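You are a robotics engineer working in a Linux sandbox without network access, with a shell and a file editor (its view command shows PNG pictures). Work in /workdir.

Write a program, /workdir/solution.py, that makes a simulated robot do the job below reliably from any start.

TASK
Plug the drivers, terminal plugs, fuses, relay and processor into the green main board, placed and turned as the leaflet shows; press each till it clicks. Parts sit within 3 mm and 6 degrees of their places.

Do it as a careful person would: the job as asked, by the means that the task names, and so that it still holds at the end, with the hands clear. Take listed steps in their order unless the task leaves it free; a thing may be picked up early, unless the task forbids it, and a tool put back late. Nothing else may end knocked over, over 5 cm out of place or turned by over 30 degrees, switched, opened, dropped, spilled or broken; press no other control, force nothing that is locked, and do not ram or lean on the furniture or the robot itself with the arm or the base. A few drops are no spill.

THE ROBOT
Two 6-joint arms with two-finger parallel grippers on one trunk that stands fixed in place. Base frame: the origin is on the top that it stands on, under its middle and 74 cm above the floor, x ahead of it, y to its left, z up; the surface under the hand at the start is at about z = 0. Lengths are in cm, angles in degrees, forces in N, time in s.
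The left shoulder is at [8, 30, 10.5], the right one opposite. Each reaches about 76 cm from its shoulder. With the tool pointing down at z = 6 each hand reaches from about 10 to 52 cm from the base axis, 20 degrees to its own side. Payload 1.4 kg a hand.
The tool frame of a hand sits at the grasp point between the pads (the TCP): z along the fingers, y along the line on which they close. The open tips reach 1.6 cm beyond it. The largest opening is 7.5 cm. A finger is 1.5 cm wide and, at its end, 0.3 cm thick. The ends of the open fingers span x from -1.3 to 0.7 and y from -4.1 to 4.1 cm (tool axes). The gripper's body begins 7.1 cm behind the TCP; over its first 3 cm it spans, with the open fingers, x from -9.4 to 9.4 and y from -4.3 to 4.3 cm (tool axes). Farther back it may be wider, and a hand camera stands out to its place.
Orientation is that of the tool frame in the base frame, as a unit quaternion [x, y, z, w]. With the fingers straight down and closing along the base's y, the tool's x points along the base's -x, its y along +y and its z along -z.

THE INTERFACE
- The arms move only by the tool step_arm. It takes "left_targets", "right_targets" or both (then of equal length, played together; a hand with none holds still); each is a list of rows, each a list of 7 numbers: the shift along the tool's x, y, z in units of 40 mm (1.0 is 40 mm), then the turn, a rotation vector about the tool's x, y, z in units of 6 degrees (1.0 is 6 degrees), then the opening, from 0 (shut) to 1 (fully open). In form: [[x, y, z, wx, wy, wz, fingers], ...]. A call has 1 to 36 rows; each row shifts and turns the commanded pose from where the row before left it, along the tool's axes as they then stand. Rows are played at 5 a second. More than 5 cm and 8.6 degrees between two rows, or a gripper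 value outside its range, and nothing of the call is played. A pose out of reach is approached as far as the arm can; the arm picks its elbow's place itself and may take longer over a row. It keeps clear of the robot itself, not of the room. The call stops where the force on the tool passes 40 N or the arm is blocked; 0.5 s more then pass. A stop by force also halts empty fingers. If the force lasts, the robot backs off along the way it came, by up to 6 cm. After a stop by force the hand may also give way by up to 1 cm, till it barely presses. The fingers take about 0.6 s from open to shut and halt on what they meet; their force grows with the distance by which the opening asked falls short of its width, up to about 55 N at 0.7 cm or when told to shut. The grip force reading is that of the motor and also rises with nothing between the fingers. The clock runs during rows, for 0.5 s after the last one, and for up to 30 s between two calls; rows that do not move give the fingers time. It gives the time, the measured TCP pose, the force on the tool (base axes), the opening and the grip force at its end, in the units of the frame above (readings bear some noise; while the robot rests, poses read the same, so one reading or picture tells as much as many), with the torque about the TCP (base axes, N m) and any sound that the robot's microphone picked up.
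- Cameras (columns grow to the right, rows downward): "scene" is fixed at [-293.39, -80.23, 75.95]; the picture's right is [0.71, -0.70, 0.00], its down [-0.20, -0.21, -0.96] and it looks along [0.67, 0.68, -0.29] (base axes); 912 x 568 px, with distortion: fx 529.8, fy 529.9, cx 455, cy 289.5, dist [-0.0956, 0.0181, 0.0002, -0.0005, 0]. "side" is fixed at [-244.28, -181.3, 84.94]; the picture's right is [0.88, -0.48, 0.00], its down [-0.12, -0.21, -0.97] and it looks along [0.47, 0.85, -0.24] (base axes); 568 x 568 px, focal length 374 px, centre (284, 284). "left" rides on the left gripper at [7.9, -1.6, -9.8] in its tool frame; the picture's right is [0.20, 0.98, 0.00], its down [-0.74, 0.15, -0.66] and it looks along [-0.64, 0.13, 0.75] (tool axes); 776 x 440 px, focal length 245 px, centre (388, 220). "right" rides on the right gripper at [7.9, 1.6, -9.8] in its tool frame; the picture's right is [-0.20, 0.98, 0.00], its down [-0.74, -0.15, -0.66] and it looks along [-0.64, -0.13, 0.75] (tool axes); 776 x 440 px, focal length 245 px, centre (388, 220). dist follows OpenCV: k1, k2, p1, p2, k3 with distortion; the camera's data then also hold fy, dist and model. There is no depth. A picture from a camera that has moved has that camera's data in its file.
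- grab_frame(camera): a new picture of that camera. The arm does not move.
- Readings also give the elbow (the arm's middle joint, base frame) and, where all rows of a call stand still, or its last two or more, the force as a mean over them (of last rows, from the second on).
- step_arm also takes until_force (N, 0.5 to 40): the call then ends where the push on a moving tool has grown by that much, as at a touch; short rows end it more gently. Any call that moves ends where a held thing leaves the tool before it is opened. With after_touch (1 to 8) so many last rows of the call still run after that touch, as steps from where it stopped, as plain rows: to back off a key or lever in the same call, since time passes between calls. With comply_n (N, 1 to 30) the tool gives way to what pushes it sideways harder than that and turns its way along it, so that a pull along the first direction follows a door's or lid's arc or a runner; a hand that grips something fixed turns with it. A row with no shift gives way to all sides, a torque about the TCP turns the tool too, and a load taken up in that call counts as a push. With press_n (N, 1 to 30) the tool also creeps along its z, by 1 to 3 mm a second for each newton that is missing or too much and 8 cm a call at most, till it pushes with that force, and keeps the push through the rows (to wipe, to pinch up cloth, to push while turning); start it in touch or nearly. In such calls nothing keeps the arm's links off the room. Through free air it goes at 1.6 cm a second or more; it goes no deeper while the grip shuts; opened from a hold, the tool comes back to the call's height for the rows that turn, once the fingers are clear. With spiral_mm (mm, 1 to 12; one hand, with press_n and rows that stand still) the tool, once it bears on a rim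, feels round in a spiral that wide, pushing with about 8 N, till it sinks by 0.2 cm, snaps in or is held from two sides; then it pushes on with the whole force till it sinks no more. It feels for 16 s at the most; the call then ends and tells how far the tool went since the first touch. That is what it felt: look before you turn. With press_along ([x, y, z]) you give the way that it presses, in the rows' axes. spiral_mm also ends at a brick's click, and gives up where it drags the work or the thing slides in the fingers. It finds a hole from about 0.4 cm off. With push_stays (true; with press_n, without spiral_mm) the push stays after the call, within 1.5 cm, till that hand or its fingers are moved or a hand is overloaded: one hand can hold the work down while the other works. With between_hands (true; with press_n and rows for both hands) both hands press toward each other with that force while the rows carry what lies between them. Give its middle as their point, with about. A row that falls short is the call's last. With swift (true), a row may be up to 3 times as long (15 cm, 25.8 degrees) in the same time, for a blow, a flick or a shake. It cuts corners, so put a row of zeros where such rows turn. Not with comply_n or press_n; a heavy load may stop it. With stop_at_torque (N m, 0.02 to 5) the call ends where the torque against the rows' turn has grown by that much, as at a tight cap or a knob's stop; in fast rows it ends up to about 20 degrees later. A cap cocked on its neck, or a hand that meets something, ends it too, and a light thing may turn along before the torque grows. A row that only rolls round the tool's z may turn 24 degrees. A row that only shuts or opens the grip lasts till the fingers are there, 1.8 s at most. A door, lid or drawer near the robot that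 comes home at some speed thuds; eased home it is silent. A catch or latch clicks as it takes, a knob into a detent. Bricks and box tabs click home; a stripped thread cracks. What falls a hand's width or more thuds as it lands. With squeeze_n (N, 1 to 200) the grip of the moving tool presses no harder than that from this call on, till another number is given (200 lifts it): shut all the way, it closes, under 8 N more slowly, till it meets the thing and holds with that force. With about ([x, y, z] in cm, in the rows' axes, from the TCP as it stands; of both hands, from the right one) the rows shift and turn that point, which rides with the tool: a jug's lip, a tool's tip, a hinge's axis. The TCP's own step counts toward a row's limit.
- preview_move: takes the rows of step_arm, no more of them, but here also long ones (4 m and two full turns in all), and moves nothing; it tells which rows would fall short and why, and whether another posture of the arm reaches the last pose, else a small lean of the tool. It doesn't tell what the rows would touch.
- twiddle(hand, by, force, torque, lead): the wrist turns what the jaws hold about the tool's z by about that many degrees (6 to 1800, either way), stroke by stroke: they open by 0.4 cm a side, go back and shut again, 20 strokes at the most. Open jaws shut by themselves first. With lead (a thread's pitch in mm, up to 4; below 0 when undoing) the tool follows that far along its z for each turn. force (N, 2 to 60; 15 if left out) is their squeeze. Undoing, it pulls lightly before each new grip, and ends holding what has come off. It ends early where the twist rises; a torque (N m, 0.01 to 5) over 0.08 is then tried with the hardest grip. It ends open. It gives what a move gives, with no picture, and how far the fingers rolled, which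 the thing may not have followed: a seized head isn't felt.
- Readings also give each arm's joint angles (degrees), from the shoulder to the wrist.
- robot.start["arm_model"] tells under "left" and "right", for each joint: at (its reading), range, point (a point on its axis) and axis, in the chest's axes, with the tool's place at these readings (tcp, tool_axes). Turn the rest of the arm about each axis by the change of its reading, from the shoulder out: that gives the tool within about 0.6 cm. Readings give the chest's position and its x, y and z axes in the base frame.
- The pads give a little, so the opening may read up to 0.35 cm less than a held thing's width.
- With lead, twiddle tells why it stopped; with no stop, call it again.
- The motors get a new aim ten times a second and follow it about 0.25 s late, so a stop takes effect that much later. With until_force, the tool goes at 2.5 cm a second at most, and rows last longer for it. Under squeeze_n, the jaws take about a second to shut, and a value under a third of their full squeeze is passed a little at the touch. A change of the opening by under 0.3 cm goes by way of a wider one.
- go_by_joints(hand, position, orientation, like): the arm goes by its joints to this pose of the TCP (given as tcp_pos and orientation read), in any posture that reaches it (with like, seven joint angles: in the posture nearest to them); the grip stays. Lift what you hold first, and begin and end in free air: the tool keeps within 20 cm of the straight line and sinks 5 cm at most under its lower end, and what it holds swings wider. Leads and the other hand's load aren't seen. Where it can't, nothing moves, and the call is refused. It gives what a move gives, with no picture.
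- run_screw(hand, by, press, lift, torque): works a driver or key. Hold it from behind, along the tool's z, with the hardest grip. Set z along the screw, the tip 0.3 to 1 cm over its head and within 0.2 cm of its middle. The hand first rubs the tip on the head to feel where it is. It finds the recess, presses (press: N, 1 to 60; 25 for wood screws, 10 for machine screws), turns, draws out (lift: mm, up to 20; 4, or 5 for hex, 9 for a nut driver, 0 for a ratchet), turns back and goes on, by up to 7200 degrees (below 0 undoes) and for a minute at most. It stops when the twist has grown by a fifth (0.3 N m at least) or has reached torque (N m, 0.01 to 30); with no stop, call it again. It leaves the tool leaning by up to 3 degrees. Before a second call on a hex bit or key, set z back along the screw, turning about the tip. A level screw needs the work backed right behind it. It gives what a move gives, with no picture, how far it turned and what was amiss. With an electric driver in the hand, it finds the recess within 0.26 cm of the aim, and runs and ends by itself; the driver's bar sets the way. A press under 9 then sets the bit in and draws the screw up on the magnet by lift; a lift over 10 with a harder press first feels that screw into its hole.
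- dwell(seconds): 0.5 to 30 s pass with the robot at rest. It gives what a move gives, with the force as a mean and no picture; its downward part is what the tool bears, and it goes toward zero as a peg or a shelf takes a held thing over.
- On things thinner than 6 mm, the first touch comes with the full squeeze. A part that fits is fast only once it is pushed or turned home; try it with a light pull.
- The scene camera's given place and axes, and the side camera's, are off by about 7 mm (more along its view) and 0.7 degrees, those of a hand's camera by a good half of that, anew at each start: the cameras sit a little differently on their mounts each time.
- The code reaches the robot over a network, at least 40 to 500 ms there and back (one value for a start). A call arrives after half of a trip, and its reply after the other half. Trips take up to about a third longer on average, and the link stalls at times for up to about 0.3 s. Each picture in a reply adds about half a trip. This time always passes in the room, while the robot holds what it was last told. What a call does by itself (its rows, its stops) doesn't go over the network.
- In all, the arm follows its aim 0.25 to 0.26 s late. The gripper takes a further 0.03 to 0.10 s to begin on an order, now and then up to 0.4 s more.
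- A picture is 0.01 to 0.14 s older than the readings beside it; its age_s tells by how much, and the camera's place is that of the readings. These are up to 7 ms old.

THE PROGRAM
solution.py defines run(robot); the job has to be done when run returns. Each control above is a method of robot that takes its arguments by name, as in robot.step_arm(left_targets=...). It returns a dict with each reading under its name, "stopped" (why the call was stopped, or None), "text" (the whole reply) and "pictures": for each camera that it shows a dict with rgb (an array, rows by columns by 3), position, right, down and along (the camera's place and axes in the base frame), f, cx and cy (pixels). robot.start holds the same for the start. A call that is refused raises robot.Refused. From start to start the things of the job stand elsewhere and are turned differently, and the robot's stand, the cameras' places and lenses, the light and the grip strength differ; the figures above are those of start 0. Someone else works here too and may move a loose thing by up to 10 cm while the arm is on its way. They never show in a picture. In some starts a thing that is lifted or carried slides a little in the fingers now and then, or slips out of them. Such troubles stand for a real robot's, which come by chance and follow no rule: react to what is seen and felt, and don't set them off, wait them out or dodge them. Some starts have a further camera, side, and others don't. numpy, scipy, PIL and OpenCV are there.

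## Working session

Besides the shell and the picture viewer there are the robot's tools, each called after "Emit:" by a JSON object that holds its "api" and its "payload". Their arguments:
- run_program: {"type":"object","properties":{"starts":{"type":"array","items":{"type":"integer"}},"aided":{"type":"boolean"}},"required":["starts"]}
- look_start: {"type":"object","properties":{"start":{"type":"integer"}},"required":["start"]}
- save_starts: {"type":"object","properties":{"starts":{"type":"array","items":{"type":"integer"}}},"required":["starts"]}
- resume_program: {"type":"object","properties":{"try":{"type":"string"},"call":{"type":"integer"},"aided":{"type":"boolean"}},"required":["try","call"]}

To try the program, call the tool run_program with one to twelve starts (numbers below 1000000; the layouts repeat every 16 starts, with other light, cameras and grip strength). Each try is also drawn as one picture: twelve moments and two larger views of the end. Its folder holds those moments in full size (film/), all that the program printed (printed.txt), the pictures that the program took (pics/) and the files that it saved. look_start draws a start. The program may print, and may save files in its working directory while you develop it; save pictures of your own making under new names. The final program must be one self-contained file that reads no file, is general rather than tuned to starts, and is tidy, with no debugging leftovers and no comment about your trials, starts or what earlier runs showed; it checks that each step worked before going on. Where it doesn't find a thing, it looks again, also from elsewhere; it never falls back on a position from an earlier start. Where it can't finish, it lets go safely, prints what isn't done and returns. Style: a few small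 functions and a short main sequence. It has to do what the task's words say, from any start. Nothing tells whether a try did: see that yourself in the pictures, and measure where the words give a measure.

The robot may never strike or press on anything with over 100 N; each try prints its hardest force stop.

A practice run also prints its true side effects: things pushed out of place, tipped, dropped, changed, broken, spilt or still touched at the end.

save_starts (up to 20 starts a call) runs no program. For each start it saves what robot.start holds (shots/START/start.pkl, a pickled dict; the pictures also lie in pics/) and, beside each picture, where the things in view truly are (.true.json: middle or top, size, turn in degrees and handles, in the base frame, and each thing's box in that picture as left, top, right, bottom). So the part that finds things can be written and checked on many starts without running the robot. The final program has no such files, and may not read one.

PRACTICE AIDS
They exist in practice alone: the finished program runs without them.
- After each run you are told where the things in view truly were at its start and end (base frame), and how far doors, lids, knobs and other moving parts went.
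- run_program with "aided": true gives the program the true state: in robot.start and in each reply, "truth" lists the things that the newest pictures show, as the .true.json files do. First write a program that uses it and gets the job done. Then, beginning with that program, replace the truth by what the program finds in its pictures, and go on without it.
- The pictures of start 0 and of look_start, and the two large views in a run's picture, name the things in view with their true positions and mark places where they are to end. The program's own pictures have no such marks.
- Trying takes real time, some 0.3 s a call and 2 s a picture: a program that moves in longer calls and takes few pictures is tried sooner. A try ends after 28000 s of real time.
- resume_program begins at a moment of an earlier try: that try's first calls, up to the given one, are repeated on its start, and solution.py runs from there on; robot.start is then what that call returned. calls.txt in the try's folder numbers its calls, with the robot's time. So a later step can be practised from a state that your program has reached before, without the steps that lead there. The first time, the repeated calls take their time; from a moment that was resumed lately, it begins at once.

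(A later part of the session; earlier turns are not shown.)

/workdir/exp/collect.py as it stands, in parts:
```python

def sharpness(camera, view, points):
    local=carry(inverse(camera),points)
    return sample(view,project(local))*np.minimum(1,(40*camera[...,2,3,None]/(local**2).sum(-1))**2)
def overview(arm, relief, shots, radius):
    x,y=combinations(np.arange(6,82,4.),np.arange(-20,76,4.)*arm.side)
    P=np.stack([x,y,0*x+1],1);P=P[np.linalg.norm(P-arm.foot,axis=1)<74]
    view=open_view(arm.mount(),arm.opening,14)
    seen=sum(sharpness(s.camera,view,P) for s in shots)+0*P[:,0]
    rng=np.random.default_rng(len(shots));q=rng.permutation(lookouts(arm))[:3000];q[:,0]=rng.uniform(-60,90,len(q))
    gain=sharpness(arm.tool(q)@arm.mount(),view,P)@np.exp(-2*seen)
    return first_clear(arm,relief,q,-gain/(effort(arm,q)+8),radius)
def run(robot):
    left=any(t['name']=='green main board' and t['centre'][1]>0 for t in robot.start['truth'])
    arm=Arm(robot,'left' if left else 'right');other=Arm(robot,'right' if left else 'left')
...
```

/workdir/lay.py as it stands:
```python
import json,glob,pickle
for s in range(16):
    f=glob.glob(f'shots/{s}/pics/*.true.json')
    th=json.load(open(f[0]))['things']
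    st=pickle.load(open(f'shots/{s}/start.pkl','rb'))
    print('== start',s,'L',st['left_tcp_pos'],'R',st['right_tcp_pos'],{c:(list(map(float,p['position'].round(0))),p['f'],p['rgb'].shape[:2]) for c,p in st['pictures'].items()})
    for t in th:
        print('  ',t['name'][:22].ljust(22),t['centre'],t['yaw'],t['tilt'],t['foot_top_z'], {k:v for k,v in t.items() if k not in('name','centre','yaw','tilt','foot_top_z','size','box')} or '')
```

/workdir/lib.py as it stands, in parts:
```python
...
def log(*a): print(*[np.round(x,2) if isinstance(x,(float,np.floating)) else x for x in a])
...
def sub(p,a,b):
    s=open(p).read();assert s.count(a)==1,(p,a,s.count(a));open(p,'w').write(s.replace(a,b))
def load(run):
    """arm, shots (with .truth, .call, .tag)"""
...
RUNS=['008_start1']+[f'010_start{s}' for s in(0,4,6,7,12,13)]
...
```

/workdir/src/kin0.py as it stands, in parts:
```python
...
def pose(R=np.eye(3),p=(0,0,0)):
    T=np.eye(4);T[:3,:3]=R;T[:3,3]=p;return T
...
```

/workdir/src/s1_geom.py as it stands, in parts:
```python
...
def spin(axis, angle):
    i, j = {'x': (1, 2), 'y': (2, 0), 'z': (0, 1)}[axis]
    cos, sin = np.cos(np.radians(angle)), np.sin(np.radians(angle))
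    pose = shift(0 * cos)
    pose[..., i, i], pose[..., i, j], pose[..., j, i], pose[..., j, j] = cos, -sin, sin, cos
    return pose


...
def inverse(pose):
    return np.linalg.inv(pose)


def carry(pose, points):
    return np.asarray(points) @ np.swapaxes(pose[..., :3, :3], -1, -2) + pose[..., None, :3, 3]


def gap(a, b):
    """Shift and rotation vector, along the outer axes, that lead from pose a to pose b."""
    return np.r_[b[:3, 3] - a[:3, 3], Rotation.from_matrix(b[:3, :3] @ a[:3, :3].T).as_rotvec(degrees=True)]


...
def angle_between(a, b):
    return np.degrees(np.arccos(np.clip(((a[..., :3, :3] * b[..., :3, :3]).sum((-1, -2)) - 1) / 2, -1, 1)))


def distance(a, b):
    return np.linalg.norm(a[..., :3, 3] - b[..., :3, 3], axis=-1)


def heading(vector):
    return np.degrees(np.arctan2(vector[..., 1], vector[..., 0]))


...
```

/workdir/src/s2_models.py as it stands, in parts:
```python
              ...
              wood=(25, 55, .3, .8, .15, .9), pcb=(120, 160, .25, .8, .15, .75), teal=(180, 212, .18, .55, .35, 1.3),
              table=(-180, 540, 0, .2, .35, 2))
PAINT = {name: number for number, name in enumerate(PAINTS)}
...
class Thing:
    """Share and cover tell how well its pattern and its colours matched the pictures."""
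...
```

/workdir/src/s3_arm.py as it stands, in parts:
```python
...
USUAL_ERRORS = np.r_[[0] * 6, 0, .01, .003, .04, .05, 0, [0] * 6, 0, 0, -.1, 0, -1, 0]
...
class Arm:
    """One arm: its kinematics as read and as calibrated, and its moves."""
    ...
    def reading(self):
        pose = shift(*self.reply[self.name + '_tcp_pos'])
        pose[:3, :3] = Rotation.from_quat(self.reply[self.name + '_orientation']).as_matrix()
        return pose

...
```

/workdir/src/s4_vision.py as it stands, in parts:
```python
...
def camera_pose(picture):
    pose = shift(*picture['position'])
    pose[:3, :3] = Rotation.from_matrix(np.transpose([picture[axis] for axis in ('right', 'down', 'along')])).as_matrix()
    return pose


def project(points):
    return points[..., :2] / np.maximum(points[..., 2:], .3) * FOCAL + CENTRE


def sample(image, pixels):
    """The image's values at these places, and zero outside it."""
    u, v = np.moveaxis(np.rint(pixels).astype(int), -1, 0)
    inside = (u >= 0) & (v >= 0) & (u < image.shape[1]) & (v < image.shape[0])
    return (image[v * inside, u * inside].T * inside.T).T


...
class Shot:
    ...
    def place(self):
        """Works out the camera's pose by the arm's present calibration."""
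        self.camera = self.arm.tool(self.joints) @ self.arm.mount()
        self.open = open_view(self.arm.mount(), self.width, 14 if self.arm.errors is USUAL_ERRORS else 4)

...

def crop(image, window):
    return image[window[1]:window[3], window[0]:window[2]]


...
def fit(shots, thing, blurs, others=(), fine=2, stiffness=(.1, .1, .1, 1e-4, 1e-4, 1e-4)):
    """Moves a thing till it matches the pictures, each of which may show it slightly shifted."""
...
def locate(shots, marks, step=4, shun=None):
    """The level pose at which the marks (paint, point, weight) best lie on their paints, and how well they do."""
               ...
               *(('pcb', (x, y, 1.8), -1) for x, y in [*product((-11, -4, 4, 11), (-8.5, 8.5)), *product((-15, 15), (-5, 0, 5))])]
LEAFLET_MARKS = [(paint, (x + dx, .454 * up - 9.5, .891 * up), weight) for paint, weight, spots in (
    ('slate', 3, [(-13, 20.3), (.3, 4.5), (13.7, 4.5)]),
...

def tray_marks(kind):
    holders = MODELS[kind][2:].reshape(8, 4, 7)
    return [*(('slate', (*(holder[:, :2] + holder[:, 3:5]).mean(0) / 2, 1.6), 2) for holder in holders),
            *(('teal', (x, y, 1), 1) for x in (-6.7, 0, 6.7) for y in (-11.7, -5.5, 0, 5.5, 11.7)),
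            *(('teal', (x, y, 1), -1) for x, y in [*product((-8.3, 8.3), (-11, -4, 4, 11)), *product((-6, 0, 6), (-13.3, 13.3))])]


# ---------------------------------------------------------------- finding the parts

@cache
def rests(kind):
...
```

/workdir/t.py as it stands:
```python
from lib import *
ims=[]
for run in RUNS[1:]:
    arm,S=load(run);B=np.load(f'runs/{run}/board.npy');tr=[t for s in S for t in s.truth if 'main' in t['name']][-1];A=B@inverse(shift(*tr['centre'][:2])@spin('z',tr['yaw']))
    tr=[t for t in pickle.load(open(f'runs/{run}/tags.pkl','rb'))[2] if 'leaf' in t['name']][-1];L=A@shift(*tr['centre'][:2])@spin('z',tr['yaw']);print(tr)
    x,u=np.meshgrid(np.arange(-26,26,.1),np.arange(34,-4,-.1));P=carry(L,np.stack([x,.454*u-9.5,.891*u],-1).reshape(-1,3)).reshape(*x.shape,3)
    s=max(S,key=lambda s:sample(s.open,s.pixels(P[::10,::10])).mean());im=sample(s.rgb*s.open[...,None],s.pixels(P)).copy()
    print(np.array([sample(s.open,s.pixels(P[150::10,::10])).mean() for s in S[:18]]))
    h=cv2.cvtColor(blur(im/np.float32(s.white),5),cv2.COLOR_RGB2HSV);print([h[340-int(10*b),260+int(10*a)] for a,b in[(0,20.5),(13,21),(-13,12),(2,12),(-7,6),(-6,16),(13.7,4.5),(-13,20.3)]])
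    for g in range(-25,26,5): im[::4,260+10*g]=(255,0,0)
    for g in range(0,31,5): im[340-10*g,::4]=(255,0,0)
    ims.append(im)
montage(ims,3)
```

View /workdir/pics/a.png

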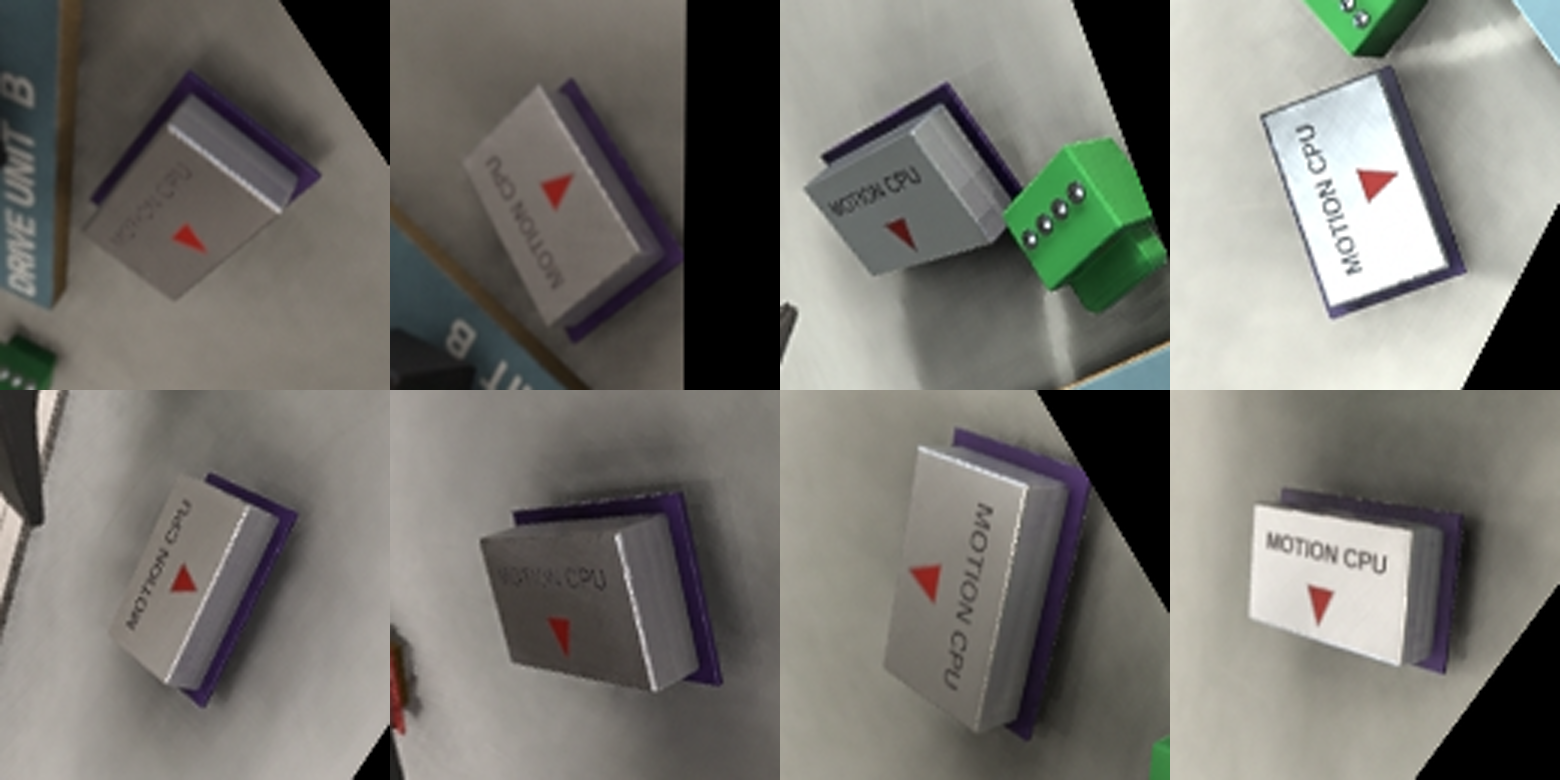

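```bash
cd /workdir && export OMP_NUM_THREADS=1 PYTHONUNBUFFERED=1 && python3 lay.py | grep -E "^==|leaflet|main|parts board" | cut -c1-62 | awk '/^==/{printf "\n%s ",$3;next}{gsub(/ +/," ");gsub(/drive unit|green|board/,"");sub(/ 0 \[.*| 0 *$/,"");printf "%s;",$0}'; echo; sed -i "s/^    tr=\[t for t in pickle.load(open(f'runs\/{run}\/tags.pkl','rb'))\[2\] if 'leaf' in t\['name'\]\]\[-1\];/    tr=[t for t in pickle.load(open(f'runs\/{run}\/tags.pkl','rb'))[2] if 'leaf' in t['name']]\n    if not tr: print(run,'none');ims.append(cv2.resize(S[1].rgb,(520,380)));continue\n    tr=tr[-1];/; s/;print(tr)//; s/print(\[h\[/print(*[h[/" t.py; python3 t.py
```

```text
0   main  [39.7, 21.1, 1.4] 133.0;  parts  [59.2, 39.1, 1.0] -135.0;  parts  [23.1, 3.0, 1.0] -135.0;  leaflet [62.1, -2.1, 13.3] -133.0;
1   main  [38.1, 23.1, 1.4] -138.0;
2   main  [41.0, 21.5, 1.4] -136.0;  parts  [59.2, 38.2, 1.0] -134.0;  parts  [28.0, -2.0, 1.0] -134.0;  leaflet [60.4, -4.1, 13.3] -136.0;
3   main  [26.7, 34.0, 1.4] 134.0;  parts  [14.0, 9.7, 1.0] -143.0;  parts  [52.1, 46.2, 1.0] -135.0;  leaflet [54.7, 7.1, 13.3] -134.0;
4   main  [33.0, -32.0, 1.4] -45.0;
5   main  [31.6, 23.5, 1.4] -135.0;  parts  [51.4, 39.4, 1.0] -130.0;  parts  [16.1, 3.0, 1.0] -135.0;  leaflet [55.9, -2.2, 13.3] -137.0;
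6   main  [25.7, -31.0, 1.4] -90.0;
7   main  [29.2, 30.2, 1.4] 137.0;
8   main  [31.0, 23.7, 1.4] -138.0;  parts  [16.1, 3.0, 1.0] -135.0;  leaflet [55.8, -2.9, 13.3] -136.0;  parts  [52.4, 38.2, 1.0] -134.0;
9   main  [25.7, -31.0, 1.4] -90.0;
10   main  [32.6, 28.3, 1.4] -52.0;
11   main  [25.5, -39.1, 1.4] 64.0;  parts  [53.3, -48.1, 1.0] -39.0;  parts  [17.5, -11.5, 1.0] -45.0;
12   main  [32.1, -36.4, 1.4] 52.0;  parts  [53.5, -44.5, 1.0] -43.0;  parts  [17.5, -11.5, 1.0] -45.0;
13   main  [22.4, -40.6, 1.4] 60.0;
14   main  [36.8, -27.5, 1.4] 145.0;  parts  [53.5, -47.6, 1.0] -45.0;  parts  [17.5, -11.5, 1.0] -45.0;  leaflet [58.8, -7.0, 13.3] -45.0;
15   main  [31.3, 30.6, 1.4] 121.0;  parts  [58.4, 39.4, 1.0] -137.0;
[0.   0.59 0.61 0.04 0.   0.78 0.72 0.25 0.   0.29 0.21 0.   0.86 0.31 0.79 0.   0.   0.13]
[105.07   0.04   0.86] [0. 0. 0.] [97.13  0.03  0.87] [97.25  0.07  0.77] [26.31  0.02  1.31] [21.42  0.02  1.31] [144.06   0.11   0.34] [127.84   0.01   0.72]
010_start4 none
010_start6 none
010_start7 none
[0.02 0.13 0.4  0.05 0.38 0.81 0.88 0.08 0.   0.43 0.69 0.49 0.28 0.01 0.68 0.52 0.39 0.  ]
[0.03 0.   0.  ] [111.36   0.07   0.71] [105.54   0.06   0.67] [75.35  0.07  0.69] [18.67  0.03  1.2 ] [280.45   0.02   0.  ] [195.7    0.15   0.36] [133.22   0.08   0.48]
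010_start13 none
```

View /workdir/pics/a.png

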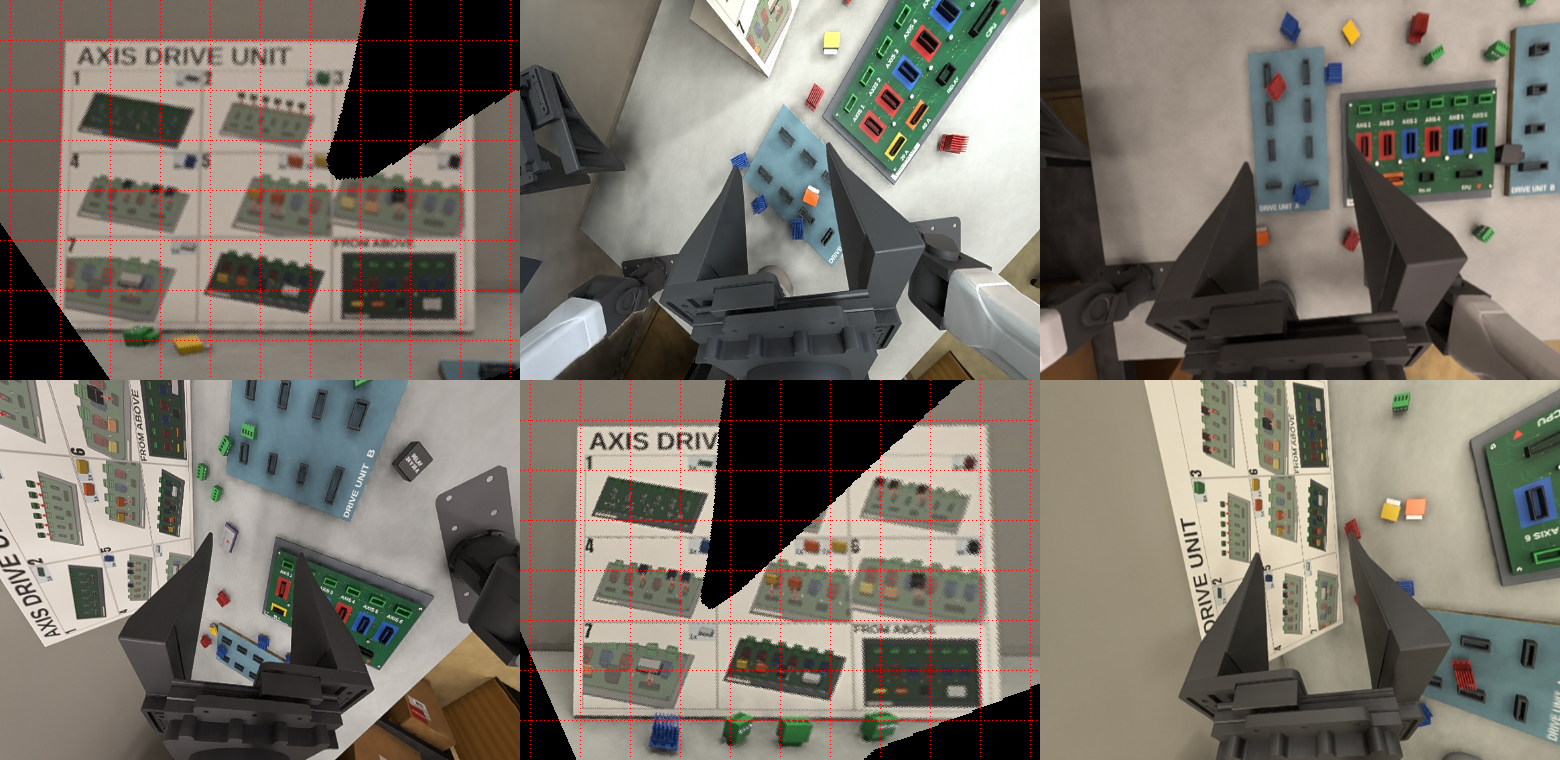

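```bash
cd /workdir && export OMP_NUM_THREADS=1 PYTHONUNBUFFERED=1 && cat > e.py <<'E'
from lib import sub
p='src/s4_vision.py'
s=open(p).read();a=s.index('LEAFLET_MARKS');b=s.index('def tray_marks')
open(p,'w').write(s[:a]+'''# Dark pictures, pale pictures and bare paper on the leaflet, by the way up its leaning sheet.
LEAFLET_PRINT = {25.3: 'o  ....   .....  ....  o', 21.3: 'o  ##### . ooo . oooo  o', 17.5: 'o  ..... ...     ....  o',
                 13.0: 'o  ooooo . ooooooooooo o', 9.0: 'o    ..........        o', 5.0: 'o ooooo . #####  ##### o'}
LEAFLET_MARKS = [(paint, (2 * column - 23, .454 * up - 9.5, .891 * up), weight)
                 for up, row in LEAFLET_PRINT.items() for column, sign in enumerate(row)
                 for paint, weight in {'#': [('slate', 4)], 'o': [('paper', -1), ('slate', -.5)],
                                       '.': [('paper', 1), ('slate', -1)], ' ': []}[sign]]


'''+s[b:])
sub('src/s2_models.py',"table=(-180, 540, 0, .2, .35, 2))","table=(-180, 540, 0, .2, .35, 2), paper=(-180, 540, 0, .2, 1.15, 3))")
E
python3 e.py; cat > t2.py <<'E'
from lib import *
def one(run):
    arm,S=load(run);t=time.time();o=[];e0=arm.errors
    for k in('tray A','tray B'):
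        p,sc=locate(S[:18],tray_marks(k),2);o+=[k,sc,gap(np.eye(4),p)[[0,1,5]]]
    log(run,*o,[(k,gap(np.eye(4),p)[[0,1,5]].round()) for k,p in pickle.load(open(f'runs/{run}/trays.pkl','rb'))]);o=[]
    for n,e in((18,arm.errors),(13,arm.errors),(5,USUAL_ERRORS),(3,USUAL_ERRORS)):
        arm.errors=e
        for s in S[:n]: s.place()
        p,sc=locate(S[:n],LEAFLET_MARKS);o+=[sc,gap(np.eye(4),p)[[0,1,5]]]
    log(run,'   leaflet',*o,time.time()-t)
if __name__=='__main__':
    from multiprocessing import Pool
    Pool(2).map(one,RUNS,1)
E
python3 t2.py|sort
```

```text
008_start1    leaflet 0.4 [  68.5    4.  -136. ] 0.4 [  68.    4. -136.] 0.27 [  70.5    1.5 -136. ] 0.26 [  70.5    1.5 -136. ] 7.63
008_start1 tray A 0.39 [  22.5    3.  -134. ] tray B 0.39 [  22.5    3.  -134. ] [('tray B', array([  23.,    3., -135.])), ('tray A', array([  59.,   39., -135.]))]
010_start0    leaflet 0.39 [  64.    -1.5 -132. ] 0.38 [  64.    -1.5 -132. ] 0.24 [  60.   -1. -136.] 0.24 [  60.   -1. -136.] 7.5
010_start0 tray A 0.36 [24.5  3.  44. ] tray B 0.36 [24.5  3.  44. ] [('tray A', array([  60.,   39., -134.])), ('tray B', array([  24.,    3., -136.]))]
010_start12    leaflet 0.39 [ 63. -12. -44.] 0.39 [ 63. -12. -44.] 0.16 [ 67.5 -11.  -44. ] 0.12 [ 67. -10. -40.] 7.31
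010_start12 tray A 0.4 [ 52.5 -43.5 138. ] tray B 0.4 [ 52.5 -43.5 138. ] [('tray A', array([ 53., -44., 140.])), ('tray A', array([ 16., -11., -44.]))]
010_start13    leaflet 0.29 [ 56.5  -5.  -48. ] 0.32 [ 56.  -6. -44.] 0.24 [ 54.5  -7.  -40. ] 0.23 [ 54.5  -7.  -40. ] 7.25
010_start13 tray A 0.35 [ 18.5 -11.5 134. ] tray B 0.35 [ 18.5 -11.5 134. ] [('tray B', array([ 54., -48., -45.])), ('tray A', array([ 18., -12., -45.]))]
010_start4    leaflet 0.29 [ 57.5  -9.5 -40. ] 0.32 [ 57.5  -9.5 -36. ] 0.16 [ 60.  -9. -36.] 0.12 [ 60.  -9. -36.] 7.45
010_start4 tray A 0.37 [ 17. -10. 134.] tray B 0.37 [ 17. -10. 134.] [('tray B', array([ 53., -46., -44.])), ('tray A', array([ 17., -10., -47.]))]
010_start6    leaflet 0.32 [ 59.5 -32.5 -88. ] 0.35 [ 60.5 -32.  -88. ] 0.15 [ 67.  -33.5 -88. ] 0.11 [  3.5  58.5 -52. ] 7.53
010_start6 tray A 0.38 [ 28.   -5.5 -90. ] tray B 0.38 [ 28.   -5.5 -90. ] [('tray A', array([ 28.,  -6., -89.])), ('tray B', array([ 28., -57., -90.]))]
010_start7    leaflet 0.36 [  55.5   -7.  -136. ] 0.35 [  55.   -7. -136.] 0.26 [  64.5   -8.5 -128. ] 0.26 [  64.5   -8.5 -128. ] 7.28
010_start7 tray A 0.39 [22.5  3.5 46. ] tray B 0.39 [22.5  3.5 46. ] [('tray B', array([  23.,    3., -135.])), ('tray A', array([  57.,   39., -135.]))]
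```

```bash
cd /workdir && export OMP_NUM_THREADS=1 PYTHONUNBUFFERED=1 && cat > e.py <<'E'
from lib import sub
p='src/s4_vision.py'
s=open(p).read();a=s.index('\n\ndef tray_marks');b=s.index('\n\n# ---------------------------------------------------------------- finding the parts')
open(p,'w').write(s[:a]+s[b:])
sub(p,"# Dark pictures","""TRAY_MARKS = [*(('teal', (x, y, 1), 1) for x in (-6.7, 0, 6.7) for y in (-11.7, -5.5, 0, 5.5, 11.7)),
              *(('teal', (x, y, 1), -1) for x, y in [*product((-8.3, 8.3), (-11, -4, 4, 11)), *product((-6, 0, 6), (-13.3, 13.3))])]
# Dark pictures""")
sub(p,"def crop(",'''def sharpness(camera, view, points):
    """How well a camera shows each of these points on the table; zero where it does not."""
    local = carry(inverse(camera), points)
    return sample(view, project(local)) * (40 * camera[..., 2, 3, None] / (local ** 2).sum(-1)) ** 2


def sharpest(shots, points, count):
    """The shots that show these points best."""
    ranked = sorted(((np.sqrt(sharpness(shot.camera, shot.open, points)).mean(), shot) for shot in shots), key=lambda pair: -pair[0])
    return [shot for value, shot in ranked[:count] if value > .45 * ranked[0][0]]


def crop(''')
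E
python3 e.py; cat > t2.py <<'E'
from lib import *
def one(run):
    arm,S=load(run);S=S[:18];t=time.time();p=None
    for _ in range(2):
        p,sc=locate(S,TRAY_MARKS,shun=p);V=sharpest(S,carry(p,[m[1] for m in TRAY_MARKS]),3)
        c=[fit(V,Thing(k,p@spin('z',h)),(4,3,2,1,1),fine=1,stiffness=(0,0,1e9,1e9,1e9,0)) for k in('tray A','tray B') for h in(0,180)]
        log(run,sc,np.array([x.share for x in c]),np.array([x.cover for x in c]),np.array([heading(x.pose[:3,0]) for x in c]).round(),time.time()-t)
if __name__=='__main__':
    from multiprocessing import Pool
    Pool(2).map(one,RUNS,1)
E
python3 t2.py|sort
```

```text
008_start1 0.3 [0.18 0.54 0.09 0.05] [1.57 1.69 1.51 1.53] [  45. -135.   45. -135.] 4.1
008_start1 0.35 [-0.1  -0.06  0.44  0.26] [1.74 1.72 1.83 1.79] [-135.   45. -135.   45.] 2.16
010_start0 0.31 [-0.32 -0.37 -0.12 -0.03] [2.   1.99 2.07 2.11] [  45. -135.   45. -135.] 3.68
010_start0 0.36 [0.14 0.35 0.05 0.03] [1.31 1.38 1.25 1.26] [  45. -135.   45. -135.] 1.75
010_start12 0.32 [ 0.23 -0.2  -0.32 -0.29] [1.61 1.54 1.54 1.55] [-44. 136. -44. 136.] 4.13
010_start12 0.35 [-0.22 -0.19 -0.2  -0.12] [1.58 1.6  1.66 1.7 ] [139. -41. 139. -41.] 2.25
010_start13 0.3 [-0.3   0.05 -0.37 -0.37] [1.72 1.8  1.71 1.7 ] [135. -45. 135. -45.] 3.79
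010_start13 0.32 [-0.13 -0.12  0.28  0.15] [1.68 1.64 1.83 1.79] [-45. 135. -45. 135.] 1.78
010_start4 0.33 [-0.29  0.16 -0.4  -0.39] [1.52 1.61 1.48 1.48] [134. -46. 133. -47.] 3.38
010_start4 0.35 [0.12 0.09 0.28 0.46] [1.31 1.34 1.42 1.48] [136. -44. 136. -44.] 1.54
010_start6 0.3 [0.03 0.04 0.21 0.38] [0.53 0.57 0.68 0.77] [ 90. -90.  90. -90.] 3.43
010_start6 0.33 [-0.    0.31 -0.12 -0.18] [0.61 0.72 0.54 0.54] [ 91. -90.  91. -90.] 1.45
010_start7 0.31 [0.38 0.69 0.14 0.13] [1.24 1.35 1.18 1.17] [  45. -135.   45. -135.] 3.34
010_start7 0.35 [-0.15 -0.16  0.14  0.31] [2.05 2.07 2.16 2.21] [  45. -135.   45. -135.] 1.65
```

```bash
cd /workdir && export OMP_NUM_THREADS=1 PYTHONUNBUFFERED=1 && cat > t.py <<'E'
from lib import *
for run in RUNS:
    st,R=pickle.load(open(f'runs/{run}/rec.pkl','rb'));h=list(R[-1][2]['pictures'])[0];arm=Arm(NS(start=st),h);D=[]
    for (n,k,r),(n2,k2,r2) in zip(R,R[1:]):
        if n=='step_arm' and n2=='grab_frame':
            arm.reply=r;p=r2['pictures'][h];D.append((distance(arm.reading()@arm.given_mount,camera_pose(p)),angle_between(arm.reading()@arm.given_mount,camera_pose(p)),p.get('age_s',0)))
    print(run,*np.percentile(D,[50,90],axis=0).T)
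print(R[5][2]['text'],R[6][2]['text'],R[6][2].keys(),R[5][2].keys())
E
python3 t.py
```

```text
008_start1 [0.04 0.07] [0.21 0.28] [0.1  0.12]
010_start0 [0.05 0.08] [0.27 0.35] [0.03 0.04]
010_start4 [0.05 0.08] [0.12 0.18] [0.03 0.04]
010_start6 [0.04 0.09] [0.15 0.26] [0.12 0.14]
010_start7 [0.04 0.08] [0.15 0.23] [0.04 0.05]
010_start12 [0.05 0.09] [0.21 0.29] [0.04 0.05]
010_start13 [0.06 0.1 ] [0.18 0.24] [0.03 0.05]
t: 8.6
left_tcp_pos: [26.62, 24.94, 15.0]
left_orientation: [0.001, 1.0, -0.001, -0.007]
left_ft_force: [1.5, 0.9, 1.7]
left_ft_torque: [0.0, -0.02, 0.01]
left_grip_width: 7.51
left_finger_force: 0.0
left_joint angles: [11.3, -2.8, 0.0, 101.8, 81.8, 89.8, 11.2]
left_elbow: [6.62, 29.73, 37.04]
right_tcp_pos: [41.63, -16.88, 26.4]
right_orientation: [0.853, -0.405, 0.305, -0.123]
right_ft_force: [2.5, 2.0, 3.0]
right_ft_torque: [0.02, 0.1, 0.06]
right_grip_width: 7.53
right_finger_force: 0.0
right_joint angles: [36.4, -2.8, 0.0, 90.5, 60.9, 113.4, -99.5]
right_elbow: [6.48, -29.58, 36.75]
right joints allow a turn about the tool's z of: [230.0, -10.0]
chest position: [0.0, -0.0, 10.49]
chest axes: [[1.0, 0.0, 0.0], [0.0, 1.0, 0.0], [0.0, 0.0, 1.0]] taken dict_keys(['stopped', 'text', 'taken', 'truth', 'pictures']) dict_keys(['stopped', 'text', 't', 'left_tcp_pos', 'left_orientation', 'left_ft_force', 'left_ft_torque', 'left_grip_width', 'left_finger_force', 'left_joint angles', 'left_elbow', 'right_tcp_pos', 'right_orientation', 'right_ft_force', 'right_ft_torque', 'right_grip_width', 'right_finger_force', 'right_joint angles', 'right_elbow', "right joints allow a turn about the tool's z of", 'chest position', 'chest axes', 'truth', 'pictures'])
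```

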